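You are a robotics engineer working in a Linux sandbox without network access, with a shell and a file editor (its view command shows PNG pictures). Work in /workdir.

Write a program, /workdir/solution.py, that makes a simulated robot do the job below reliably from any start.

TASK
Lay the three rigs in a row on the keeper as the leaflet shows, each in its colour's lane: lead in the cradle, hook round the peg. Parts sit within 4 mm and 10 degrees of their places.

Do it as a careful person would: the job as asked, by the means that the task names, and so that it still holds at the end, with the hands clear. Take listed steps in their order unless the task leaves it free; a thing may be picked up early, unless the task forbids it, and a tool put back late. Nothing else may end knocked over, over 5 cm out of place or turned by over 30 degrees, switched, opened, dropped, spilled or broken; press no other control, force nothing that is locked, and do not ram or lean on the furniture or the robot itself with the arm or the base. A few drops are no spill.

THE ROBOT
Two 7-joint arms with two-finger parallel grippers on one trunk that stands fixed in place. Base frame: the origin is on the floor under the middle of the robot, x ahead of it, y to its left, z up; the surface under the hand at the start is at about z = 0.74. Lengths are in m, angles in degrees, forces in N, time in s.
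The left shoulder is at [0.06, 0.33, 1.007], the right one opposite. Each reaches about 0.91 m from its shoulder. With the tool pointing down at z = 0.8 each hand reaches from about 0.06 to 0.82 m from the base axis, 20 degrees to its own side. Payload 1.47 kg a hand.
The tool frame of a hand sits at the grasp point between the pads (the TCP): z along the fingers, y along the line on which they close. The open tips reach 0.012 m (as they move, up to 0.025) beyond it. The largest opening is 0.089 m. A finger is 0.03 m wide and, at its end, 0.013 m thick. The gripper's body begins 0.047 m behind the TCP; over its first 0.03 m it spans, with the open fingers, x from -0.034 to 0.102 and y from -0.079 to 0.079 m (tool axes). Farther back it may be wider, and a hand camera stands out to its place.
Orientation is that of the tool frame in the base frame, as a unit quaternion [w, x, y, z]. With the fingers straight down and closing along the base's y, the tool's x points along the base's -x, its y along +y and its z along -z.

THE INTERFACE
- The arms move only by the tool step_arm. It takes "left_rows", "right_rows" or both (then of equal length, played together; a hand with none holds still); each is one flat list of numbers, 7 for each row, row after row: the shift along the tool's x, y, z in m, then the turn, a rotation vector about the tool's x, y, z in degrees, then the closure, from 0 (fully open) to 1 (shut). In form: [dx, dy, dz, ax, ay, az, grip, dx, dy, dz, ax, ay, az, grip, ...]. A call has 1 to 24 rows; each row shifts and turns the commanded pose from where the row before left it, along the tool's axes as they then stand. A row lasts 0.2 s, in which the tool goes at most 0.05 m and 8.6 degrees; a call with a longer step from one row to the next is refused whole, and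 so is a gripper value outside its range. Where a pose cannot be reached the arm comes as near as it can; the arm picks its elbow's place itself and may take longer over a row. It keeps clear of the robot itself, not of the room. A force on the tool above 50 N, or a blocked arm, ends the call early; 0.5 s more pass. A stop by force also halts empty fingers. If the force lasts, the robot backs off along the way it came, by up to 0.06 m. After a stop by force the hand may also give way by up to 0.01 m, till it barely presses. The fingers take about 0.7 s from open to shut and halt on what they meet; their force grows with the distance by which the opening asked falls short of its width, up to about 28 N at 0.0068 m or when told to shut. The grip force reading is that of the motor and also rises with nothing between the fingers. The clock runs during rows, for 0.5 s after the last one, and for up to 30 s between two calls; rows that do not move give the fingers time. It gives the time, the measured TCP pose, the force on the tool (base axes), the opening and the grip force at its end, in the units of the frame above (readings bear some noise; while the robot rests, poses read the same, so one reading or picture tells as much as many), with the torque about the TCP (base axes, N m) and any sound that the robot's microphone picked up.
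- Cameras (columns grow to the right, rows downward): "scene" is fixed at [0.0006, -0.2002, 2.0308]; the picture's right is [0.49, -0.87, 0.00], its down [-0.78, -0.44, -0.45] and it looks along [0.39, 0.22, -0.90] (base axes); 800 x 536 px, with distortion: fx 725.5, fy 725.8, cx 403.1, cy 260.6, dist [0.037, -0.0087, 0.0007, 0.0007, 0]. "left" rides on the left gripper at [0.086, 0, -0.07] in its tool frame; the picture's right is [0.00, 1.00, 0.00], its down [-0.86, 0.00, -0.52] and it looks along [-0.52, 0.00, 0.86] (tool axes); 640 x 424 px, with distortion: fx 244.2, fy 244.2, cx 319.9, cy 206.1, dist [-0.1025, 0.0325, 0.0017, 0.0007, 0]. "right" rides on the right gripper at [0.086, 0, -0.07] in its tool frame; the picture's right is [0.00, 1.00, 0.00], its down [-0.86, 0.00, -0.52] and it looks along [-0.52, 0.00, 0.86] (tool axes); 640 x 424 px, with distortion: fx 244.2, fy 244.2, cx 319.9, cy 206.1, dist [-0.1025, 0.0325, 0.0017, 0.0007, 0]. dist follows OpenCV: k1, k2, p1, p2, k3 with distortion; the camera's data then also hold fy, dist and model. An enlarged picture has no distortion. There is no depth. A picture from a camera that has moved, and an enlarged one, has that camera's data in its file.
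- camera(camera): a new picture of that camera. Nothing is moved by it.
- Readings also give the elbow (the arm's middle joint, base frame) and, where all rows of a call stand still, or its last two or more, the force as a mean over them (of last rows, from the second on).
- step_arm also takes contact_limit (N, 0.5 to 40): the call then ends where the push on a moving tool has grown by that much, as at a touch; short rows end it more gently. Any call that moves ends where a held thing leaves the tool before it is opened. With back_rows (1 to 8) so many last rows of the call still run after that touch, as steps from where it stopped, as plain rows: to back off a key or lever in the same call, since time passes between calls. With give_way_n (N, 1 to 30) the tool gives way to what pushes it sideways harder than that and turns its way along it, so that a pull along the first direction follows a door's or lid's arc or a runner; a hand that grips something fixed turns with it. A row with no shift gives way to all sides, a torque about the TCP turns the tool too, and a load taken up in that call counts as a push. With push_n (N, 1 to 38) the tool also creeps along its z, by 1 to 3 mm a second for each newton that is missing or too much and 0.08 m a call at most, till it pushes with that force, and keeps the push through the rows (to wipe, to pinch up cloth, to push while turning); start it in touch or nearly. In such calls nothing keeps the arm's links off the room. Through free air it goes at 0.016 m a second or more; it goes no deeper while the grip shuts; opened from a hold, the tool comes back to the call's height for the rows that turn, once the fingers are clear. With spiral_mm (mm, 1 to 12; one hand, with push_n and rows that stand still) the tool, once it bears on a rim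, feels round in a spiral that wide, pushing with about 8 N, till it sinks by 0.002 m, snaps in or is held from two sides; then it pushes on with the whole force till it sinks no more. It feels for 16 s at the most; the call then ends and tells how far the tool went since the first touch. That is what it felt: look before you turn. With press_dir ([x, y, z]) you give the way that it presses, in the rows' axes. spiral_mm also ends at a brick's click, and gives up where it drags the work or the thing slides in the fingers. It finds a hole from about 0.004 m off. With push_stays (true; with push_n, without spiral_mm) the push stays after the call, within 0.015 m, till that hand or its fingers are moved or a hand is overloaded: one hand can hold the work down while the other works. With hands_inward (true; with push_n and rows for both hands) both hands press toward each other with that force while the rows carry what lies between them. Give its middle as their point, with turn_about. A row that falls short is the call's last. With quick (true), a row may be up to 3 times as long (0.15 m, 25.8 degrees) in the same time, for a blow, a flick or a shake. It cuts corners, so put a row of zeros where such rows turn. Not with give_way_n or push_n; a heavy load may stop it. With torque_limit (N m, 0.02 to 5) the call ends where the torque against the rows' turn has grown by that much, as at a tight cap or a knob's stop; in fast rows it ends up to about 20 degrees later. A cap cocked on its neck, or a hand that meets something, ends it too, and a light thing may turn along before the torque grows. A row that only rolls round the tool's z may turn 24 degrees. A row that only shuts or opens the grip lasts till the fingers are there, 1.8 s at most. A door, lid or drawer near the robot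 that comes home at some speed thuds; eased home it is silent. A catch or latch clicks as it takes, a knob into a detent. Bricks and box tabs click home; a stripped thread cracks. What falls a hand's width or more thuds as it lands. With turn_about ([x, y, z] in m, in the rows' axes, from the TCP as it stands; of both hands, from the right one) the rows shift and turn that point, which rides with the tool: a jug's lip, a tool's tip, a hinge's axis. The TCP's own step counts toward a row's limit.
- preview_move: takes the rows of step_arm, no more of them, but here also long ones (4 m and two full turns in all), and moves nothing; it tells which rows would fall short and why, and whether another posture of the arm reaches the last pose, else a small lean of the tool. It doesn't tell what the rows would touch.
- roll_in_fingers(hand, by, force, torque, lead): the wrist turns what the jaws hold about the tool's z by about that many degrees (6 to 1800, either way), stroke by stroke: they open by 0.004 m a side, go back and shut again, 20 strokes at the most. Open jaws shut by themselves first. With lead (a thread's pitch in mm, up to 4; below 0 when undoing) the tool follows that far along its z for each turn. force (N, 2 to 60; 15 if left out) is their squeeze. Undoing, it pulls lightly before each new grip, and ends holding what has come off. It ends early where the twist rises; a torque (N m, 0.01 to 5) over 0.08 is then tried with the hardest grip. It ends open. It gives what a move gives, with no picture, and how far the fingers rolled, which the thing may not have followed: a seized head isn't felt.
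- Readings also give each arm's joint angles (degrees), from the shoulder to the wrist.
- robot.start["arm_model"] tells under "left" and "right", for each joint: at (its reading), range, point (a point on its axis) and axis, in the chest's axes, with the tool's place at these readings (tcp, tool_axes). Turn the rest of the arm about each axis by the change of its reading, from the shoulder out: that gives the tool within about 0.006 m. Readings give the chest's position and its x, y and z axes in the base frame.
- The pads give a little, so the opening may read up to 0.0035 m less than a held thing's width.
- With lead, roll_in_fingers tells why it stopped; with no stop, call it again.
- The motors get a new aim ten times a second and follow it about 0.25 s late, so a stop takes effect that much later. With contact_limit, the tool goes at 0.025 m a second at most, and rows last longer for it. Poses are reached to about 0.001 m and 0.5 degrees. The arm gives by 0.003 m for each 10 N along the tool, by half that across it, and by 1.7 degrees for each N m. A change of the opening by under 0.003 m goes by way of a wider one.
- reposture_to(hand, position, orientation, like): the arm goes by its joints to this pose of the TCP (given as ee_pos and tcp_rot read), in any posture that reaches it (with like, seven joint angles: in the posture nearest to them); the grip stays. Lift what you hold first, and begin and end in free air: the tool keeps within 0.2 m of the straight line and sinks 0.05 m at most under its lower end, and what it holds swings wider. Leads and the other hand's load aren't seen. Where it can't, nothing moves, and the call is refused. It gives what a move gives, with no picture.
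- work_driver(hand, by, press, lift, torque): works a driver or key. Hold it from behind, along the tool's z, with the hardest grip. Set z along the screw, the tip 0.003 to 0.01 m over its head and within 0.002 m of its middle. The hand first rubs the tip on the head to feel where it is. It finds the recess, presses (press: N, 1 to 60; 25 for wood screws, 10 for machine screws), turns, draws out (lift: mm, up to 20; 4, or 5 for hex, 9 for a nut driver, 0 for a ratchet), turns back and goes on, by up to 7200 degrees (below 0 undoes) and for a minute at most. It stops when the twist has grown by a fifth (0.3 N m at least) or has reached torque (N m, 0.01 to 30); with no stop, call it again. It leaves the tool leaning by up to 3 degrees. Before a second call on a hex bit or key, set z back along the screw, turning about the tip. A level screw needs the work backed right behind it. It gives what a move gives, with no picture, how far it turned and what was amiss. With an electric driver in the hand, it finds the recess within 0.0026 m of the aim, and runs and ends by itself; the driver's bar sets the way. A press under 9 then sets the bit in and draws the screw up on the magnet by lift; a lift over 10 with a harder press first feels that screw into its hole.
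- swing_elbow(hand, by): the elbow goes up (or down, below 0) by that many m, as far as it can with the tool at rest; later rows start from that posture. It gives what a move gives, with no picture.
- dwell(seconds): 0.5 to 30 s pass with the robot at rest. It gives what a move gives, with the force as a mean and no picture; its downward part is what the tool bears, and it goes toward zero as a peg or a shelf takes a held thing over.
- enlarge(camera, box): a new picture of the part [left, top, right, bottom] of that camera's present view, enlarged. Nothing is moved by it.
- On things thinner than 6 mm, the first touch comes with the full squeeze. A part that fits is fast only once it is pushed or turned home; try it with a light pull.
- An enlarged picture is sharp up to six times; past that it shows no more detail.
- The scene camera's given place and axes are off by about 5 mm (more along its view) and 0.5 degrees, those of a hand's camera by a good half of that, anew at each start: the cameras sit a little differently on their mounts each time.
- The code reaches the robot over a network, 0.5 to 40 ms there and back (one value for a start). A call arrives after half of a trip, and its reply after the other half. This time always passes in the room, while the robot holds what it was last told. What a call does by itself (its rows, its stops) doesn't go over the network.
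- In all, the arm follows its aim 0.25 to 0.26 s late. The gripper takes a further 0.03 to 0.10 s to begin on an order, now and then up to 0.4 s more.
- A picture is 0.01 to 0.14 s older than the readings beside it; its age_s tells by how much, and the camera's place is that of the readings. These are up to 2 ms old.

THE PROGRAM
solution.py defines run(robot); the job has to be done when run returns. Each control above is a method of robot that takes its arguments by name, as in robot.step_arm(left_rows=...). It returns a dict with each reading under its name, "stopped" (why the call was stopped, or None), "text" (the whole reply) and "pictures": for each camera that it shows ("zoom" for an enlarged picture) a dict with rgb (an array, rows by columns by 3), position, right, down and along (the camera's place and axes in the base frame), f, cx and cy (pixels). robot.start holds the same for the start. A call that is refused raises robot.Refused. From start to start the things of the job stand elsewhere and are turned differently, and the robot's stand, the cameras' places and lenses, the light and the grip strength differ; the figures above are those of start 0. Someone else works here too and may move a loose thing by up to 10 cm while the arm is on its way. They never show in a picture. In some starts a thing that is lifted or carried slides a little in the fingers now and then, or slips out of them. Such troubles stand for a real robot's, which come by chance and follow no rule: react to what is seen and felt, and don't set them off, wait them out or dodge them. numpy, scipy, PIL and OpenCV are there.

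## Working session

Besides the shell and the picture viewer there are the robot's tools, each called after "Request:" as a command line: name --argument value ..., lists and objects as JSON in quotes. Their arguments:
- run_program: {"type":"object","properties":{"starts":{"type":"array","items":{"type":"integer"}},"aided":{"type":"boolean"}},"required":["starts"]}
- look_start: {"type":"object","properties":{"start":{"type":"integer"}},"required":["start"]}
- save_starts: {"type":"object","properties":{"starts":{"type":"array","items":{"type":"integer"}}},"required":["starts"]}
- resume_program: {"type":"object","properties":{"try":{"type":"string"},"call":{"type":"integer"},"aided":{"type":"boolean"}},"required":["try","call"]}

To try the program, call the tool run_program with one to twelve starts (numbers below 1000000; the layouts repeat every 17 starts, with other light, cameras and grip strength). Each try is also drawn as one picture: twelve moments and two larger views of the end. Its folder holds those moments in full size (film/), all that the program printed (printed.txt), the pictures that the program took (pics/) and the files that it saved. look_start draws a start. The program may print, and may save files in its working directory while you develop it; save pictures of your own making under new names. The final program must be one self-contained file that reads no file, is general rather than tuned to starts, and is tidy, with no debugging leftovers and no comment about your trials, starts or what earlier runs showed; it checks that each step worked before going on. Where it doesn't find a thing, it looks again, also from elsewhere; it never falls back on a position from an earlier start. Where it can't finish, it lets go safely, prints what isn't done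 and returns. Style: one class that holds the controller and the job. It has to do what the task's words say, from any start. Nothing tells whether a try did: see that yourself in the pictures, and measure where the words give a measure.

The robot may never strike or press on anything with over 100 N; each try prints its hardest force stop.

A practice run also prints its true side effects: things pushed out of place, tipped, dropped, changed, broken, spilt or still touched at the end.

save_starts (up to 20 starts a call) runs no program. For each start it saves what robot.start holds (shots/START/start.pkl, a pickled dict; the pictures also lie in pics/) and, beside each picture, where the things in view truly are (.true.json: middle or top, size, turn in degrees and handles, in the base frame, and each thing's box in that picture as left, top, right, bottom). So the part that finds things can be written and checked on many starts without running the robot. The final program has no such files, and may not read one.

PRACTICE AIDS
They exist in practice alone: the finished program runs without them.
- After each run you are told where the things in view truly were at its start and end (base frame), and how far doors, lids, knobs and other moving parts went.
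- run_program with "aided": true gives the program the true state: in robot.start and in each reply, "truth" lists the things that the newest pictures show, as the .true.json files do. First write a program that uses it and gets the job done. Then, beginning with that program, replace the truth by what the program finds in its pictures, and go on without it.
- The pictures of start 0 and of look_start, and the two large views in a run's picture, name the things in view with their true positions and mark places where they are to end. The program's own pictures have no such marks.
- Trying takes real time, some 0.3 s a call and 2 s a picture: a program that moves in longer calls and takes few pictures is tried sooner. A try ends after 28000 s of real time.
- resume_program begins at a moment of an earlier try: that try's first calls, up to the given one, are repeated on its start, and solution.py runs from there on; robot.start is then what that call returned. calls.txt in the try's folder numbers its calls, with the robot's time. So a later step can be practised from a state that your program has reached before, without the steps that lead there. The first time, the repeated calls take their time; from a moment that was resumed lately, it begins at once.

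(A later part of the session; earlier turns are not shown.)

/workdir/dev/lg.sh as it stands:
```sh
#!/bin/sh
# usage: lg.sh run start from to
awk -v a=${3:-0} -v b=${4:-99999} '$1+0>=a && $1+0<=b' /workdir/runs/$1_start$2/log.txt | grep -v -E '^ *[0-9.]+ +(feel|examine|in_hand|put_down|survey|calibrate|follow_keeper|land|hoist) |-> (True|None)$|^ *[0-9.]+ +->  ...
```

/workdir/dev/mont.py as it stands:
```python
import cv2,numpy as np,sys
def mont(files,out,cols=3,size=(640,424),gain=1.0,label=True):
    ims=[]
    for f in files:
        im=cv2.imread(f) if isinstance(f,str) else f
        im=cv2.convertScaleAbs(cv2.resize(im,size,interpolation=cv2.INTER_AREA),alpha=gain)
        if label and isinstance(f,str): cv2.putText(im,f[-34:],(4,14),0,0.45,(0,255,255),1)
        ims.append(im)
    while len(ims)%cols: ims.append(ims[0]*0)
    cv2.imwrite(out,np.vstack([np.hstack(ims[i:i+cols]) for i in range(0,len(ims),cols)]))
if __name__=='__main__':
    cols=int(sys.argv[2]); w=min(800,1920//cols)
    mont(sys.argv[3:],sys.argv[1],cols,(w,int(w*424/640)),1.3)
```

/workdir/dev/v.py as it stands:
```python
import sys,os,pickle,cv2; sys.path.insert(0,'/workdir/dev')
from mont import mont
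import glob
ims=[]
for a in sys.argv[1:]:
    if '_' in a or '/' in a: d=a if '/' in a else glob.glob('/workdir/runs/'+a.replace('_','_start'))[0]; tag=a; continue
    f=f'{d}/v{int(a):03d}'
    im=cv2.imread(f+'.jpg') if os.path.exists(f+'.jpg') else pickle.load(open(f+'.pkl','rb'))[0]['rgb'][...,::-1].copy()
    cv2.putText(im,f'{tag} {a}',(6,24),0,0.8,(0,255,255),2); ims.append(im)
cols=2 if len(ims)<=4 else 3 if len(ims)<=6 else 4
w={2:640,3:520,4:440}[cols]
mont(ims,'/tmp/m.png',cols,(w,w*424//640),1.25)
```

```bash
cd /workdir; W=150 dev/lg.sh 032 50 575 760 | grep -v "fol \|-> \." | cut -c1-150 | head -60; python3 dev/v.py 032_58 119 126 129 131 133 135 138 144 032_88 51 54 59 63 65 032_68 86 89 92
```

```text
577 fit [79] blue hook [.4111 -.2261 .7819 92.1 5.1 -0.1] m0.56 w0.94 TRUE [ .4097 -.226 .782 ] 89 t7
583 check blue hook
588 fit [80, 81] blue hook [.4083 -.2248 .7601 88.3 2.4 -6.9] m0.32 w0.77 TRUE [ .4076 -.226 .759 ] 89 t0
588 fit [80, 81] blue hook [.4083 -.2248 .7601 88.3 2.4 -6.9] m0.32 w0.77 TRUE [ .4076 -.226 .759 ] 89 t0
588 fit [80, 81] blue hook [.4191 -.1986 .7583 269.0 -5.1 19.3] m0.00 w0.81 TRUE [ .4076 -.226 .759 ] 89 t0
588 follow_keeper
591 keeper 82 [.3532 -.3251 .7515 -0.3 0.0 0.0] [-0.8 -0.8 -4.7] [-0.13 -0.07 0.06] 0.39 [0.36, -0.33, .753]
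596 fit [83, 84] blue hook [.4079 -.2246 .7604 87.6 4.6 -12.4] m0.29 w0.73 TRUE [ .4076 -.226 .759 ] 89 t0
596 fit [83, 84] blue hook [.4079 -.2246 .7604 87.6 4.7 -12.5] m0.29 w0.73 TRUE [ .4076 -.226 .759 ] 89 t0
596 fit [83, 84] blue hook [.4217 -.1983 .7499 262.5 -26.9 30.5] m4.53 w0.65 TRUE [ .4076 -.226 .759 ] 89 t0
596 follow_keeper
601 keeper 85 [.3534 -.3219 .7515 -0.2 0.0 0.0] [-0.8 -0.8 -4.7] [-0.13 -0.07 0.06] 0.45 [0.36, -0.33, .753]
605 fit [86, 87] blue hook [.4091 -.2238 .7627 90.9 -1.0 1.2] m0.66 w0.43 TRUE [ .4076 -.226 .759 ] 89 t0
605 fit [86, 87] blue hook [.4085 -.2249 .7599 88.5 0.6 -2.3] m0.37 w0.64 TRUE [ .4076 -.226 .759 ] 89 t0
605 fit [86, 87] blue hook [.4181 -.2048 .7655 273.3 19.8 7.0] minf w0.65 TRUE [ .4076 -.226 .759 ] 89 t0
605 follow_keeper
610 keeper 88 [.3534 -.3243 .7515 -0.3 0.0 0.0] [-0.8 -0.8 -4.7] [-0.13 -0.07 0.06] 0.41 [0.36, -0.33, .753]
610 -> False
610 -> False
610 -> False
610 nudge blue hook
612 rub right hook [.4085 -.2249 .7599 88.5 0.6 -2.3] [ .0005 .0067 -0. ] 89.79704887624708
619 check blue hook
624 fit [89, 90] blue hook [.4087 -.2240 .7610 90.0 2.7 -7.1] m0.28 w0.62 TRUE [ .4078 -.2262 .759 ] 90 t0
624 fit [89, 90] blue hook [.4086 -.2243 .7603 89.7 0.9 -6.6] m0.22 w0.73 TRUE [ .4078 -.2262 .759 ] 90 t0
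624 fit [89, 90] blue hook [.4202 -.1939 .7578 269.4 -17.3 20.5] m0.66 w0.34 TRUE [ .4078 -.2262 .759 ] 90 t0
624 follow_keeper
628 keeper 91 [.3534 -.3260 .7515 -0.2 0.0 0.0] [-0.8 -0.8 -4.7] [-0.13 -0.07 0.06] 0.43 [0.36, -0.33, .753]
632 fit [92, 93] blue hook [.4084 -.2246 .7605 89.3 2.6 -11.3] m0.19 w0.82 TRUE [ .4078 -.2262 .759 ] 90 t0
632 check red lead
643 fit [94, 95] red lead [.2990 -.4494 .7601 90.5 -0.1 -0.3] m0.19 w1.00 TRUE [ .298 -.448 0.76 ] 91 t0
643 follow_keeper
644 keeper 96 [.3539 -.3285 .7515 -0.1 0.0 0.0] [-0.8 -0.8 -4.7] [-0.13 -0.07 0.06] 0.22 [0.36, -0.33, .753]
649 fit [97, 98] red lead [.2988 -.4492 .7605 90.8 -0.6 0.6] m0.14 w1.00 TRUE [ .298 -.448 0.76 ] 91 t0
649 follow_keeper
650 keeper 99 [.3538 -.3283 .7515 -0.2 0.0 0.0] [-0.8 -0.8 -4.7] [-0.13 -0.07 0.06] 0.22 [0.36, -0.33, .753]
655 fit [100, 101] red lead [.2988 -.4495 .7599 90.5 -0.4 1.7] m0.15 w1.00 TRUE [ .298 -.448 0.76 ] 91 t0
655 follow_keeper
656 keeper 102 [.3538 -.3281 .7515 -0.2 0.0 0.0] [-0.8 -0.8 -4.7] [-0.13 -0.07 0.06] 0.23 [0.36, -0.33, .753]
656 -> False
656 check red hook
664 fit [103, 104] red hook [.2985 -.2251 .7590 88.8 0.3 -5.0] m0.26 w0.91 TRUE [ .2986 -.226 .759 ] 89 t0
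664 check yellow lead
674 fit [105, 106] yellow lead [.3528 -.4490 .7608 269.9 0.0 -8.3] m0.14 w1.00 TRUE [ .352 -.448 0.76 ] 90 t6
674 follow_keeper
675 keeper 107 [.3539 -.3279 .7515 -0.1 0.0 0.0] [-0.8 -0.8 -4.7] [-0.13 -0.07 0.06] 0.19 [0.36, -0.33, .753]
681 fit [108, 109] yellow lead [.3528 -.4490 .7608 270.0 0.2 -7.4] m0.13 w1.00 TRUE [ .352 -.448 0.76 ] 90 t6
681 follow_keeper
682 keeper 110 [.3540 -.3277 .7515 -0.2 0.0 0.0] [-0.8 -0.8 -4.7] [-0.13 -0.07 0.06] 0.24 [0.36, -0.33, .753]
687 fit [111, 112] yellow lead [.3529 -.4489 .7606 269.7 0.0 -6.5] m0.18 w1.00 TRUE [ .352 -.448 0.76 ] 90 t6
687 follow_keeper
688 keeper 113 [.3540 -.3275 .7515 -0.2 0.0 0.0] [-0.8 -0.8 -4.7] [-0.13 -0.07 0.06] 0.24 [0.36, -0.33, .753]
688 -> False
688 check yellow hook
698 fit [114, 115] yellow hook [.3531 -.2253 .7591 90.1 -0.7 -1.4] m0.24 w0.82 TRUE [ .3528 -.2262 .759 ] 90 t0
698 check blue lead
707 fit [116, 117] blue lead [.4097 -.4477 .7609 89.7 2.1 -6.8] m0.20 w1.00 TRUE [ .409 -.446 .761] 90 t172
707 check blue hook
716 fit [118, 119] blue hook [.4089 -.2245 .7598 89.5 2.2 -7.0] m0.26 w0.77 TRUE [ .4078 -.2262 .759 ] 90 t0
716 fit [118, 119] blue hook [.4089 -.2245 .7598 89.5 2.3 -7.1] m0.26 w0.77 TRUE [ .4078 -.2262 .759 ] 90 t0
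```

View /tmp/m.png

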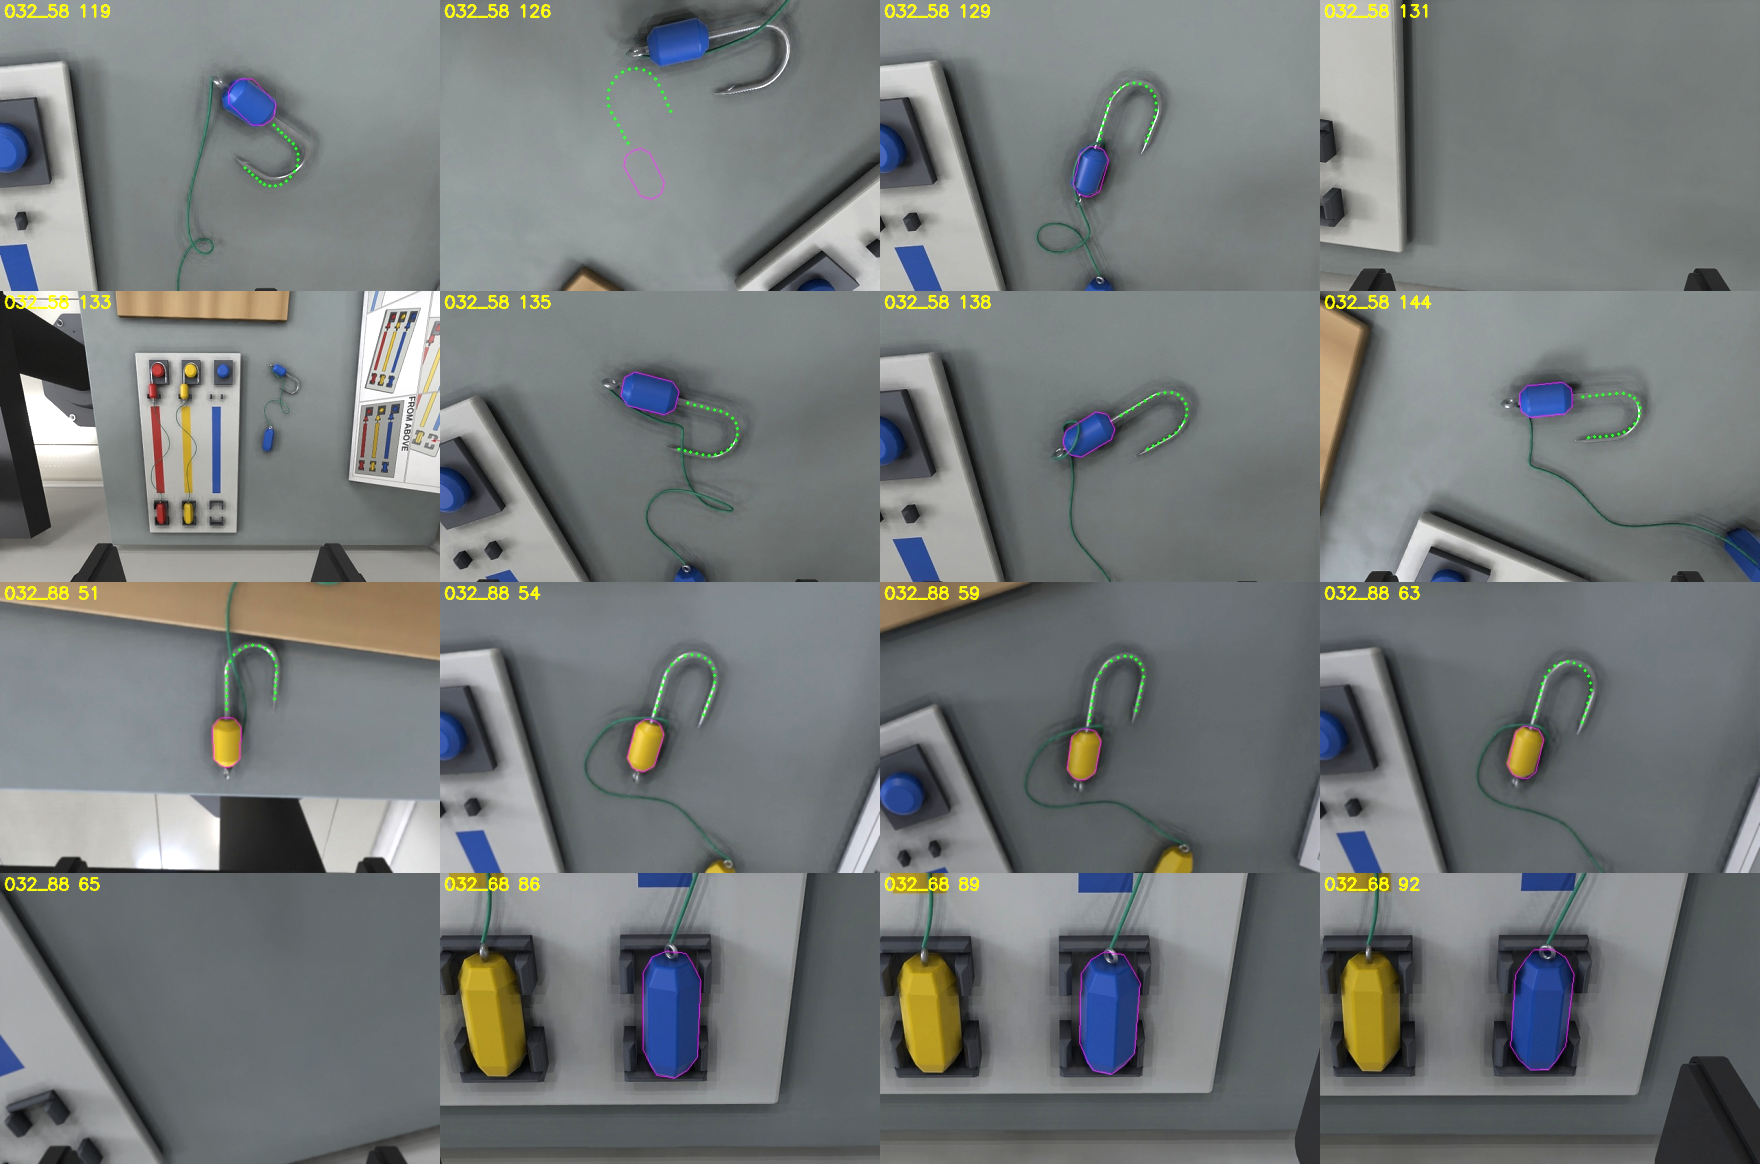

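```bash
cd /workdir; ls; wc -l dev/p1_vision.py dev/p2_job.py; cat dev/mk.sh; cat dev/p1_vision.py
```

```text
__pycache__
dev
log.txt
pics
runs
shots
solution.py
start0
  603 dev/p1_vision.py
  907 dev/p2_job.py
 1510 total
#!/bin/sh
cd /workdir; cat dev/p1_vision.py dev/p2_job.py $* > solution.py; python3 -m py_compile solution.py
"""Lay three fishing rigs on their keeper: each lead in its cradle, each hook round its peg.

A pose is [x, y, z, yaw, pitch, roll] in metres and degrees. A hook's frame sits in the middle of
its bead with x toward the bend, a lead's in its middle with x toward the eye. A hand's frame sits
between the finger tips with x toward its camera and z up the fingers. The keeper's frame sits on
the middle of the yellow stripe with x toward the blue lane and y toward the pegs.
"""
from itertools import combinations, product
from types import SimpleNamespace

import cv2
import numpy as np
from scipy.ndimage import map_coordinates
from scipy.optimize import least_squares
from scipy.sparse import coo_matrix
from scipy.sparse.csgraph import dijkstra
from scipy.spatial import cKDTree
from scipy.spatial.transform import Rotation

LANES = {"red": -0.055, "yellow": 0.0, "blue": 0.055}
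STRIPE = np.array([0.0077, 0.0798])     # half width and half length
PEG = np.array([0.0115, 0.1360])        # from the middle of its stripe
KEEPER_TOP = 0.752
PART_LEVEL = 0.754                      # about where the middle of a lying part is
RESTING_ROLL = 14.0                     # a lying hook leans on its point


def lathe(profile, sides):
    """Corner points of a body round the x axis, from (x, radius) pairs."""
    turn = np.arange(sides) * 2 * np.pi / sides
    return np.array([[x, r * np.cos(a), r * np.sin(a)] for x, r in profile for a in turn])


def hook_wire(bend=0.032, radius=0.012, point=0.019):
    """Points along the middle of the hook's wire, and its direction at each."""
    arc = np.radians(np.arange(0, 181, 15))
    line = np.array([[x, 0, 0] for x in np.arange(0.017, bend - 0.001, 0.003)]
                    + [[bend + radius * np.sin(a), radius * (np.cos(a) - 1), 0] for a in arc]
                    + [[x, -2 * radius, 0] for x in np.arange(bend - 0.003, point, -0.003)])
    return line, unit(np.gradient(line, axis=0))


def unit(vectors):
    return vectors / np.maximum(np.linalg.norm(vectors, axis=-1, keepdims=True), 1e-12)


BODY = {"hook": lathe([(-0.0116, 0.004), (-0.008, 0.0069), (0.008, 0.0069), (0.0116, 0.004)], 24),
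        "lead": lathe([(-0.0198, 0.006), (-0.014, 0.0091), (0.014, 0.0091), (0.0198, 0.006)], 6)}
AREA = {"hook": 290e-6, "lead": 620e-6}  # of the coloured body's outline
WIRE, WIRE_RUN = hook_wire()
OUTLINE = {"hook": np.vstack([BODY["hook"], WIRE]),
           "lead": np.linspace(BODY["lead"], BODY["lead"] * [-1, 1, 1], 7).reshape(-1, 3)}
QUARTER_TURN = np.array([[0, 1], [-1, 0]])
COMPASS = np.array([[np.cos(a), np.sin(a)] for a in np.arange(32) * np.pi / 16])
RING = np.array([[0.0226 + 0.002 * c, 0, 0.002 * s] for c, s in COMPASS])  # the lead's eye


# ---------------------------------------------------------------- geometry

def wrap(angle):
    return (angle + 180.0) % 360.0 - 180.0


def axes(pose):
    return Rotation.from_euler("ZYX", np.asarray(pose)[..., 3:], degrees=True).as_matrix()


def place(pose, points):
    """Points of a pose's frame, in the base frame."""
    return np.asarray(points) @ axes(pose).T + pose[:3]


def local(pose, points):
    """Points of the base frame, in a pose's frame."""
    return (np.asarray(points) - pose[:3]) @ axes(pose)


def pose_of(position, rotation):
    return np.r_[position, Rotation.from_matrix(rotation).as_euler("ZYX", degrees=True)]


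def compose(pose, inner):
    return pose_of(place(pose, inner[:3]), axes(pose) @ axes(inner))


def relative(pose, other):
    return pose_of(local(pose, other[:3]), axes(pose).T @ axes(other))


# ---------------------------------------------------------------- pictures

def make_view(picture, mount):
    """An enlarged (distortion-free) picture with its camera and its colour masks."""
    given = Rotation.from_matrix(np.array([picture["right"], picture["down"], picture["along"]]).T)
    view = SimpleNamespace(rgb=picture["rgb"], f=picture["f"], ridges=None,
                           centre=np.array([picture["cx"], picture["cy"]]),
                           given=(np.array(picture["position"]), given.as_matrix()))
    red, green, blue = cv2.split(np.log(cv2.GaussianBlur(view.rgb, (0, 0), 0.8) + np.float32(8)))
    warm, cool = red - green, green - blue
    view.masks = {"red": (warm > 0.55) & (cool < 0.5),
                  "yellow": (cool > 0.62) & (warm < 0.45) & (warm > -0.2),
                  "blue": (cool < -0.33) & (warm < -0.15),
                  "braid": (warm < -0.35) & (cool > 0.0)}
    view.ignored = {colour: np.zeros(warm.shape, np.uint8) for colour in LANES}
    return remount(view, mount)


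def remount(view, mount):
    """Correct a view's camera by the mount's error: a shift and a small turn in camera axes."""
    position, rotation = view.given
    view.position = position + rotation @ mount[:3]
    view.rotation = rotation @ Rotation.from_rotvec(mount[3:]).as_matrix()
    return view


def depth(view, points):
    return np.maximum((np.asarray(points) - view.position) @ view.rotation[:, 2], 1e-3)


def project(view, points):
    sideways = (np.asarray(points) - view.position) @ view.rotation[:, :2]
    return sideways / depth(view, points)[..., None] * view.f + view.centre


def rays(view, pixels):
    flat = (np.asarray(pixels, float) - view.centre) / view.f
    return unit(flat @ view.rotation[:, :2].T + view.rotation[:, 2])


def on_level(view, pixels, z):
    ray = rays(view, pixels)
    return view.position + ray * (z - view.position[2]) / np.minimum(ray[..., 2:], -1e-3)


def sample(image, pixels, outside=0):
    return map_coordinates(image, [pixels[..., 1], pixels[..., 0]], order=1, cval=outside)


def disc(radius):
    size = 2 * max(1, int(round(radius))) + 1
    return cv2.getStructuringElement(cv2.MORPH_ELLIPSE, (size, size))


def silhouette(view, points):
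    mask = np.zeros(view.rgb.shape[:2], np.uint8)
    corners = np.clip(project(view, points), -5000, 5000).round().astype(np.int32)
    return cv2.fillConvexPoly(mask, cv2.convexHull(corners), 1)


def contours(mask):
    found, _ = cv2.findContours(mask.astype(np.uint8), cv2.RETR_EXTERNAL, cv2.CHAIN_APPROX_NONE)
    return [c[:, 0] for c in found if len(c) >= 12]


def off_border(view, pixels, margin=2):
    size = np.array(view.rgb.shape[1::-1])
    return ((pixels >= margin) & (pixels < size - margin)).all(-1)


# ---------------------------------------------------------------- the keeper

def spot_keeper(view):
    """The keeper's rough pose from any two of its stripes, or None."""
    stripes = {colour: [] for colour in LANES}
    for colour in LANES:
        for contour in contours(cv2.morphologyEx(view.masks[colour].astype(np.uint8), cv2.MORPH_CLOSE, disc(3))):
            flat = on_level(view, contour, KEEPER_TOP)[:, :2].astype(np.float32)
            middle, size, _ = cv2.minAreaRect(flat)
            if abs(max(size) - 2 * STRIPE[1]) < 0.012 and abs(min(size) - 2 * STRIPE[0]) < 0.008:
                stripes[colour].append(np.array(middle))
    for one, other in (("red", "blue"), ("red", "yellow"), ("yellow", "blue")):
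        for start, end in product(stripes[one], stripes[other]):
            across = (end - start) / (LANES[other] - LANES[one])
            if abs(np.linalg.norm(across) - 1) < 0.1:
                yaw = np.degrees(np.arctan2(across[1], across[0]))
                return np.r_[start - LANES[one] * across, KEEPER_TOP, yaw, 0, 0]
    return None


def fit_keeper(views, mount, keeper, free):
    """Fit a camera's mount error and the keeper's pose, as far as named in free, to the stripes.

    Returns both, and the median misfit of the stripes' edges in metres.
    """
    def on_keeper(x, view, pixels):
        pose = keeper + np.r_[x[6:10], 0, 0]
        return local(pose, on_level(remount(view, mount + x[:6]), pixels, pose[2]))[:, :2]

    def misfits(x, edges):
        return np.concatenate([(np.abs(on_keeper(x, view, pixels) - [lane, 0]) - STRIPE).max(1)
                               - x[10] * depth(view, keeper[:3]) / view.f for view, pixels, lane in edges])

    def solve(residuals, x):
        return least_squares(lambda x: np.r_[np.ravel(residuals(x)), x / spread], x, x_scale=spread).x

    spread = np.r_[[0.003] * 3, [0.006] * 3, [0.02, 0.02, 0.0005, 3.0], 1.0]
    for name, entries in (("mount", [0, 1, 2, 3, 4, 5, 8]), ("keeper", [6, 7, 8, 9])):
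        spread[entries] *= 1.0 if name in free else 1e-3
    ends = np.array([[x, y, 0] for x in LANES.values() for y in (-STRIPE[1], STRIPE[1])])
    spotted = [(view, project(view, place(pose, ends)))
               for view, pose in zip(views, map(spot_keeper, views)) if pose is not None]
    x = solve(lambda x: [(on_keeper(x, *seen) - ends[:, :2]) / 0.002 for seen in spotted], np.zeros(11))
    edges = []
    for view, (colour, lane) in product(views, LANES.items()):
        pixels = np.vstack(contours(view.masks[colour]) + [np.zeros((0, 2))])[::4]
        pixels = pixels[off_border(view, pixels)]
        edges.append((view, pixels[np.abs(misfits(x, [(view, pixels, lane)])) < 0.015], lane))
    if sum(len(pixels) for _, pixels, _ in edges) < 150:
        return mount, keeper, np.inf
    for scatter in (0.008, 0.003, 0.001, 0.0005, 0.0003, 0.0003):
        weights = 1 / (1 + (misfits(x, edges) / scatter) ** 2) / 0.0006
        x = solve(lambda x: misfits(x, edges) * weights, x)
    return mount + x[:6], keeper + np.r_[x[6:10], 0, 0], np.median(np.abs(misfits(x, edges)))


def ignore_keeper(view, keeper):
    """Mark the keeper's stripes and pegs, so that they are not taken for parts."""
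    margin = 0.001 + 0.006 * depth(view, keeper[:3])
    corners = np.array([[x, y, 0] for x in (-1, 1) for y in (-1, 1)]) * np.r_[STRIPE + margin, 0]
    peg = np.array([np.r_[PEG + (0.010 + margin) * way, z] for way in COMPASS for z in (0.005, 0.015)])
    for colour, lane in LANES.items():
        for points in (corners, peg):
            points = place(keeper, points + [lane, 0, 0])
            if depth(view, points).min() > 0.02:
                view.ignored[colour] |= silhouette(view, points)


# ---------------------------------------------------------------- the parts

def body_mask(view, colour, scale):
    """A colour's pixels off the keeper's markings, with the gaps under braid and wire closed."""
    mask = (view.masks[colour] & (view.ignored[colour] == 0)).astype(np.uint8)
    mask = cv2.morphologyEx(mask, cv2.MORPH_OPEN, disc(0.0006 * scale))
    return cv2.morphologyEx(mask, cv2.MORPH_CLOSE, disc(0.0018 * scale))


def blobs(view, colour, near):
    """Compact patches of a colour: ray, place and true area if flat, and whether a marking cuts them."""
    found, markings = [], cv2.dilate(view.ignored[colour], disc(2))
    for contour in contours(body_mask(view, colour, view.f / depth(view, near))):
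        middle, size, _ = cv2.minAreaRect(contour)
        cut = markings[contour[:, 1], contour[:, 0]].mean() > 0.15
        if max(size) < (10 if cut else 4) * min(size) and off_border(view, contour).all():
            ray, spot = rays(view, middle), on_level(view, middle, PART_LEVEL)
            area = cv2.contourArea(contour) + len(contour) / 2
            area *= (depth(view, spot) / view.f) ** 2 * (ray @ view.rotation[:, 2])
            found.append(SimpleNamespace(origin=view.position, ray=ray, spot=spot, area=area, cut=cut))
    return found


def triangulate(sightings):
    """The point nearest to the blobs' rays, and how far the worst ray passes from it."""
    across = [np.eye(3) - np.outer(s.ray, s.ray) for s in sightings]
    point = np.linalg.lstsq(sum(across), sum(a @ s.origin for a, s in zip(across, sightings)),
                            rcond=None)[0]
    return point, max(np.linalg.norm(a @ (point - s.origin)) for a, s in zip(across, sightings))


def extents(view, colour, region, scale):
    """How far a colour reaches within a region in each compass direction, in pixels.

    Also tells for each direction whether that end is in plain view.
    """
    pixels = np.vstack(contours(body_mask(view, colour, scale) & region) + [np.zeros((0, 2), int)])
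    if len(pixels) == 0:
        return np.full(len(COMPASS), -1e6), np.zeros(len(COMPASS), bool)
    ends = pixels[(pixels @ COMPASS.T).argmax(0)]
    unknown = cv2.dilate(view.ignored[colour] | (1 - region), disc(3))
    plain = off_border(view, ends) & (unknown[ends[:, 1], ends[:, 0]] == 0)
    return (ends * COMPASS).sum(1) + 0.5, plain


def extent_misfit(view, seen, points, scale):
    """Seen less modelled extents in metres; a hidden end only counts where it sticks out."""
    reach, plain = seen
    misfit = (reach - (project(view, points) @ COMPASS.T).max(-2)) / scale
    return np.where(plain, misfit, np.maximum(misfit, 0))


RIDGE_SCALE = 2500.0    # pixels per metre in the ridge maps
RIDGE_TURNS = 12


def ridge_maps(view, middle):
    """For each direction, how much each spot round a hook looks like the middle of a bare wire."""
    zoom = RIDGE_SCALE * depth(view, middle) / view.f
    size = int(0.14 * RIDGE_SCALE)
    shift = size / 2 - project(view, middle) * zoom
    smooth = cv2.GaussianBlur(np.log(view.rgb + np.float32(20)), (0, 0), max(0.7, 0.6 / zoom))
    coloured = np.any(list(view.masks.values()), axis=0).astype(np.float32)
    image, coloured = (cv2.warpAffine(source, np.c_[zoom * np.eye(2), shift], (size, size),
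                                      borderMode=cv2.BORDER_REPLICATE) for source in (smooth, coloured))
    bare = 1 - cv2.dilate(coloured, disc(2))
    gx, gy = (cv2.Sobel(image, cv2.CV_32F, dx, 1 - dx, scale=1 / 8) * bare[..., None] for dx in (1, 0))
    xx, xy, yy = (gx * gx).sum(2), (gx * gy).sum(2), (gy * gy).sum(2)
    grid = np.mgrid[-5:6, -5:6].astype(np.float32)
    maps = []
    for angle in np.arange(RIDGE_TURNS) * np.pi / RIDGE_TURNS:
        c, s = np.float32(np.cos(angle)), np.float32(np.sin(angle))
        crosswise = np.maximum(xx * s * s - 2 * xy * c * s + yy * c * c, 0)
        edge = np.maximum(np.sqrt(crosswise) - np.sqrt(np.maximum(xx + yy - crosswise, 0)), 0)
        edge /= edge + 0.05
        along, across = grid[1] * c + grid[0] * s, grid[0] * c - grid[1] * s
        kernel = np.exp(-0.5 * ((along / 4) ** 2 + (across / 0.9) ** 2)).round(3)
        edge = cv2.filter2D(edge, -1, kernel / kernel.sum())
        bands = [cv2.warpAffine(edge, np.float32([[1, 0, -s * offset], [0, 1, c * offset]]), edge.shape[::-1])
                 for offset in (2.3, -2.3, 7, -7)]
        maps.append(np.minimum(bands[0], bands[1]) - (bands[2] + bands[3]) / 4)
    return SimpleNamespace(maps=np.array(maps) * (1 - coloured), zoom=zoom, shift=shift, middle=middle)


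def ridge_strength(view, middle, pixels, runs):
    """The ridge maps at these pixels, for wire running in these picture directions."""
    if view.ridges is None or np.linalg.norm(view.ridges.middle - middle) > 0.012:
< truncated lines 329-356 >
...view, middle)
        around = np.linalg.norm(BODY[kind], axis=1).max() + 0.004
        ball = middle + around * COMPASS @ view.rotation[:, :2].T
        seen = extents(view, colour, silhouette(view, ball), scale)
        misfit = extent_misfit(view, seen, BODY[kind] @ axes(poses).transpose(0, 2, 1) + middle, scale)
        shift = misfit @ COMPASS * 2 / len(COMPASS)
        cost += np.abs(misfit - shift @ COMPASS.T).mean(1) / 0.002
    if kind == "lead":
        return poses[cost.argmin()]
    likely, rolls = np.argsort(cost)[:300], np.arange(-165, 181, 15)
    poses, cost = np.repeat(poses[likely], len(rolls), 0), np.repeat(cost[likely], len(rolls))
    poses[:, 5] = np.tile(rolls, len(likely))
    turned = axes(poses).transpose(0, 2, 1)
    for view in views:
        scale = view.f / depth(view, middle)
        pixels = project(view, WIRE @ turned + middle)
        runs = project(view, (WIRE + 0.001 * WIRE_RUN) @ turned + middle) - pixels
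        # Wire that is foreshortened, or that hides the other leg, is worth less.
        apart = np.abs(((pixels[:, -1] - pixels[:, 0]) @ QUARTER_TURN * unit(runs[:, 0])).sum(1)) / scale
        worth = np.linalg.norm(runs, axis=2) / (0.001 * scale) * np.clip(0.4 + apart / 0.015, 0, 1)[:, None]
        cost -= (worth * (np.minimum(ridge_strength(view, middle, pixels, runs), 0.2) - 0.03)).mean(1) / 0.05
    return poses[cost.argmin()]


def search_wire(view, colour, near):
    """The likeliest pose of a hook lying flat round a place, also with its bead on a like colour."""
    steps = np.arange(-0.036, 0.0361, 0.0012)
    shifts = np.array([[x, y, 0] for x in steps for y in steps])
    coloured = sample(view.masks[colour].astype(np.float32), project(view, near + shifts)) > 0.5
    shifts = np.vstack([shifts[coloured], np.zeros(3)])
    best, most = None, -np.inf
    for yaw, roll in product(range(0, 360, 5), (RESTING_ROLL, 180 - RESTING_ROLL)):
        pose = np.r_[near, yaw, 0, roll]
        wire = place(pose, WIRE)
        runs = project(view, place(pose, WIRE + 0.001 * WIRE_RUN)) - project(view, wire)
        scores = np.minimum(ridge_strength(view, near, project(view, wire + shifts[:, None]), runs), 0.2).mean(1)
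        if scores.max() > most:
            best, most = pose + np.r_[shifts[scores.argmax()], 0, 0, 0], scores.max()
    return best


def fit_part(views, colour, kind, pose, spread=(0.01, 0.01, 0.003, 30, 15, 30)):
    """Refine a part's pose, which is known to about spread, on its outline and its wire.

    Returns the pose with the outline's misfit in metres and the share of wire that was seen.
    """
    prior = pose
    scales = [view.f / depth(view, pose[:3]) for view in views]

    def misfits(pose):
        body, wire = place(pose, BODY[kind]), place(pose, WIRE)
        return (np.concatenate([extent_misfit(view, seen, body, scale)
                                for view, seen, scale in zip(views, outlines, scales)]),
                np.array([((project(view, wire) - pixels) * normals).sum(1) * weights / scale
                          for view, (pixels, normals, weights), scale in zip(views, traces, scales)]))

    def residuals(pose):
        outline, wire = misfits(pose)
        return np.r_[outline / 0.0005, wire.ravel() / 0.0004, (pose - prior) / spread]

    for span in (0.005, 0.003, 0.002):
        outlines = [extents(view, colour, cv2.dilate(silhouette(view, place(pose, BODY[kind])),
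                                                     disc(span * scale)), scale)
                    for view, scale in zip(views, scales)]
        traces = [trace_wire(view, pose, scale, span) for view, scale in zip(views, scales)
                  if kind == "hook"]
        pose = least_squares(residuals, pose, loss="soft_l1", x_scale=[0.001] * 3 + [2] * 3).x
    outline, wire = misfits(pose)
    plain = np.concatenate([seen[1] for seen in outlines])
    shares = [np.mean(weights * (np.abs(off) < 0.001)) for (_, _, weights), off in zip(traces, wire)]
    coloured = all(sample(view.masks[colour].astype(np.float32), project(view, place(pose, BODY[kind] / 2))).mean()
                   > 0.6 for view in views)
    unseen = 0.0 if coloured and min(shares, default=0) > 0.7 else np.inf
    return SimpleNamespace(pose=pose, wire=min(shares, default=1.0), views=len(views),
                           misfit=np.abs(outline[plain]).mean() if plain.mean() > 0.25 else unseen)


def eye_likeness(view, pose):
    """How much the front of this lead pose shows a metal eye with the braid at it, and no wire that runs past."""
    scale = view.f / depth(view, pose[:3])
    grey = cv2.GaussianBlur(np.log(view.rgb.mean(2, dtype=np.float32) + 20), (0, 0), 0.0002 * scale)
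    edges = np.minimum(np.hypot(*np.gradient(grey)) * 0.001 * scale, 0.6)
    coloured, braid = np.any([view.masks[colour] for colour in LANES], axis=0), view.masks["braid"]
    edges *= cv2.dilate(coloured.astype(np.uint8), disc(0.0007 * scale)) == 0
    wire = edges * (cv2.dilate(braid.astype(np.uint8), disc(0.0007 * scale)) == 0)
    patch = np.concatenate([COMPASS * r * scale for r in np.linspace(0.15, 1, 8)])
    eye, *flanks = project(view, place(pose, [[0.0232, y, 0] for y in (0, -0.0065, 0.0065)]))
    return (sample(edges, eye + 0.0025 * patch).mean()
            + min(sample(braid.astype(np.float32), eye + 0.007 * patch).mean(), 0.05)
            - sum(sample(wire, flank + 0.0025 * patch).mean() for flank in flanks))


def ring_roll(view, pose):
    """The roll of a lead, 0 or 60 degrees either way, from its eye ring as seen before its nose."""
    scale = view.f / depth(view, pose[:3])
    nose = cv2.erode(silhouette(view, place(pose, BODY["lead"])), disc(0.0005 * scale)) > 0
    pixels = np.argwhere(nose & ~view.masks["braid"])[:, ::-1]
    pixels = pixels[np.linalg.norm(pixels - project(view, place(pose, RING.mean(0))), axis=1) < 0.004 * scale]
    image = cv2.GaussianBlur(np.log(view.rgb + np.float32(20)), (0, 0), 0.0001 * scale)
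    tint = np.ptp(image, axis=2)
    metal = tint[pixels[:, 1], pixels[:, 0]] < 0.6 * np.median(tint[nose])
    wire = 0.0007 * scale

    def likeness(ring):
        cover = cKDTree(ring).query(pixels)[0] < wire
        ends = ring[(ring @ COMPASS.T).argmax(0)]
        step = np.linalg.norm([sample(image[..., channel], ends + 0.75 * wire * COMPASS)
                               - sample(image[..., channel], ends + 1.25 * wire * COMPASS)
                               for channel in range(3)], axis=0)
        return (cover & metal).sum() / ((cover | metal).sum() + 1) + 2 * np.mean(step / (step + 0.2))

    rings = {roll: project(view, place(pose + [0, 0, 0, 0, 0, roll], RING)) for roll in (0, 60, -60)}
    shifts = np.array(list(product(np.linspace(-0.001, 0.001, 11), repeat=2))) * scale
    return max(rings, key=lambda roll: max(likeness(rings[roll] + shift) for shift in shifts))


def find_part(views, colour, kind, near):
    """A part's pose from close views with no knowledge of how it is turned, or None."""
    def oddness(blob):
        size = np.log(blob.area / AREA[kind])
        return max(size, -size / (3 if blob.cut else 1)) + np.linalg.norm((blob.spot - near)[:2]) / 0.06

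    sightings = [min(blobs(view, colour, near), key=oddness, default=None) for view in views]
    if any(blob is None or oddness(blob) > 1.6 for blob in sightings):
        return None
    if len(views) > 1 and not any(blob.cut for blob in sightings):
        middle = triangulate(sightings)[0]
    else:
        middle = np.mean([on_level(view, project(view, blob.spot), near[2])
                          for view, blob in zip(views, sightings)], axis=0)
    fit = fit_part(views, colour, kind, search_turn(views, colour, kind, middle))
    if kind == "lead":
        other_way = compose(fit.pose, np.array([0, 0, 0, 180.0, 0, 0]))
        fit.eye = sum(eye_likeness(view, fit.pose) - eye_likeness(view, other_way) for view in views)
        if fit.eye < 0:
            fit.pose, fit.eye = other_way, -fit.eye
    return fit


def measure_part(views, colour, kind, expected, favour=0.0):
    """The best fit of a part round an expected pose, or None, and whether it can be trusted.

    In the choice between fits, one that is rolled as expected gains favour.
    """
    def worth(fit):
        return fit.wire + (fit.misfit < 0.0007 and abs(fit.pose[4]) < 35) - 0.15 * (fit.views == 1)

    def tries():
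        if kind == "hook":
            yield fit_part(views, colour, kind, expected)
        yield find_part(views, colour, kind, expected[:3])
        if kind == "hook":
            pose = search_wire(views[-1], colour, expected[:3])
            yield fit_part(views, colour, kind, pose)
        if max(map(worth, fits), default=0) < 1.55:
            # A hook that creeps fits the last view only, and a lead on its stripe may stand out in just one.
            singles = [find_part(views[-1:], colour, kind, expected[:3]),
                       find_part(views[:1], colour, kind, expected[:3]) if kind == "lead" else
                       fit_part(views[-1:], colour, kind, pose, (0.01, 0.01, 0.001, 30, 5, 10))]
            yield from (fit for fit in singles if fit is not None and abs(fit.pose[2] - expected[2]) < 0.005)

    fits = []
    for fit in filter(None, tries()):
        fits.append(fit)
        if worth(fit) > 1.8:
            break
    best = max(fits, key=lambda fit: worth(fit) + favour * (abs(wrap(fit.pose[5] - expected[5])) < 30), default=None)
    return best, best is not None and worth(best) > 1.55


def match_parts(views, colour, known):
    """Add rough poses of a rig's missing parts, from patches at table height in two overviews."""
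    seen = [blobs(view, colour, on_level(view, np.array(view.rgb.shape[1::-1]) / 2, PART_LEVEL))
            for view in views]
    patches = []
    for i, j in combinations(reversed(range(len(views))), 2):
        for pair in product(seen[i], seen[j]):
            point, miss = triangulate(pair)
            small, large = sorted(blob.area for blob in pair)
            if (miss < 0.004 and -0.02 < point[2] - PART_LEVEL < 0.028 and pair[0].ray @ pair[1].ray < 0.99
                    and small > AREA["hook"] / 2 and large < 2 * min(small, AREA["lead"])
                    and all(np.linalg.norm(point - patch.point) > 0.012 for patch in patches)
                    and all(np.linalg.norm(point - pose[:3]) > 0.03 for pose in known.values())):
                patches.append(SimpleNamespace(point=point, area=large, views=[views[i], views[j]]))
    found, best = dict(known), 0.3
    for patch in [] if "hook" in known else patches:
        fit = find_part(patch.views, colour, "hook", patch.point) if patch.area < 1.6 * AREA["hook"] else None
        if fit is not None and fit.wire > best:
            found["hook"], best = fit.pose, fit.wire
    others = [p for p in patches if "hook" not in found or np.linalg.norm(p.point - found["hook"][:3]) > 0.012]
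    if others and "lead" not in known:
        patch = min(others, key=lambda patch: abs(np.log(patch.area / AREA["lead"])))
        fit = find_part(patch.views, colour, "lead", patch.point)
        found["lead"] = np.r_[patch.point, 0, 0, 0] if fit is None else fit.pose
    return found


def loose_end(view, colour, near):
    """A pose for the fingers round the slimmest end that sticks out of a heap of a colour, or None."""
    pixels = np.argwhere(body_mask(view, colour, view.f / depth(view, near)))[:, ::-1]
    points = on_level(view, pixels, near[2])[:, :2] - near[:2]
    points = points[np.linalg.norm(points, axis=1) < 0.04]
    if len(points) < AREA["hook"] / 2 * (view.f / depth(view, near)) ** 2:
        return None
    along, across = points @ COMPASS.T, points @ (COMPASS @ QUARTER_TURN).T
    across = np.ma.masked_where(along < along.max(0) - 0.014, across)
    best = (across.max(0) - across.min(0)).argmin()
    yaw = np.r_[near, best * 360 / len(COMPASS), 0, 0]
    return np.r_[place(yaw, [along[:, best].max() + 0.002, across[:, best].mean(), 0]), yaw[3:]]


def trace_braid(view, ends):
    """The pixels of the braid between two points: the cheapest way along thin green lines and under parts."""
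    red, green, _ = cv2.split(np.log(cv2.GaussianBlur(view.rgb.astype(np.float32), (0, 0), 0.7) + 20))
    line = cv2.morphologyEx(green - red, cv2.MORPH_TOPHAT, disc(3))
    line = np.clip((line - np.median(line)) / 0.08, 0, 1)
    line[np.any([view.masks[colour] for colour in LANES], axis=0)] = 0.6
    cost = (1 + 12 * (1 - line) ** 2).ravel()
    index = np.arange(line.size).reshape(line.shape)
    links = ((index[:-1], index[1:], 1), (index[:, :-1], index[:, 1:], 1),
             (index[:-1, :-1], index[1:, 1:], 1.4), (index[1:, :-1], index[:-1, 1:], 1.4))
    one, other, length = np.hstack([np.broadcast_arrays(a.ravel(), b.ravel(), c) for a, b, c in links])
    one, other = one.astype(int), other.astype(int)
    graph = coo_matrix((length * (cost[one] + cost[other]) / 2, (one, other)), shape=(line.size,) * 2)
    columns, rows = np.clip(project(view, ends), 0, np.array(line.shape[::-1]) - 1).astype(int).T
    detour = dijkstra(graph.tocsr(), directed=False, indices=index[rows, columns]).sum(0)
    return np.argwhere((detour < detour.min() + 8).reshape(line.shape))[:, ::-1]


def meets_braid(view, braid, hook):
    """Whether a hook with this pose touches a braid's pixels, or nearly."""
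    outline = project(view, place(hook, OUTLINE["hook"]))
    return cKDTree(braid).query(outline)[0].min() < 0.004 * view.f / depth(view, hook[:3])


def is_fouled(view, kind, pose):
    """Whether braid runs over a hook, or under a lead, so that lifting the rig would hitch it round."""
    hook = np.vstack([np.linspace([-0.009, 0, 0], WIRE[0], 9, endpoint=False), WIRE])
    flanks = [np.linspace([-0.02, y, -0.008], [0.02, y, -0.008], 20) for y in (-0.013, 0.013)]
    braid = view.masks["braid"].astype(np.float32)
    return all(sample(braid, project(view, place(pose, np.linspace(line[:-1], line[1:], 10, False)))).sum() > 1
               for line in ([hook] if kind == "hook" else flanks))


def clutter_map(views, keeper):
    """A function that tells how many edges lie round a line between two points of the keeper's frame."""
    step, half = 0.002, 0.8
    xs = np.arange(-half, half, step)
    grid = place(keeper, np.stack([*np.meshgrid(xs, xs, indexing="ij"), np.zeros((len(xs),) * 2)], -1))
    maps = []
    for view in views:
        image = cv2.GaussianBlur(np.log(view.rgb + np.float32(20)), (0, 0), 0.8)
        edges = np.linalg.norm(np.gradient(image, axis=(0, 1)), axis=(0, 3)) > 0.06
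        edges = edges + 3.0 * np.any([view.masks[colour] for colour in LANES], axis=0)
        maps.append(sample(edges, project(view, grid), outside=1))
    spread = cv2.GaussianBlur(np.min(maps, axis=0), (0, 0), 0.022 / step)

    def clutter(ends):
        at = ((np.linspace(*ends, 5) + half) / step).astype(int)
        return spread[at[:, 0], at[:, 1]] @ [4, 1, 1, 1, 2]

    return clutter
```

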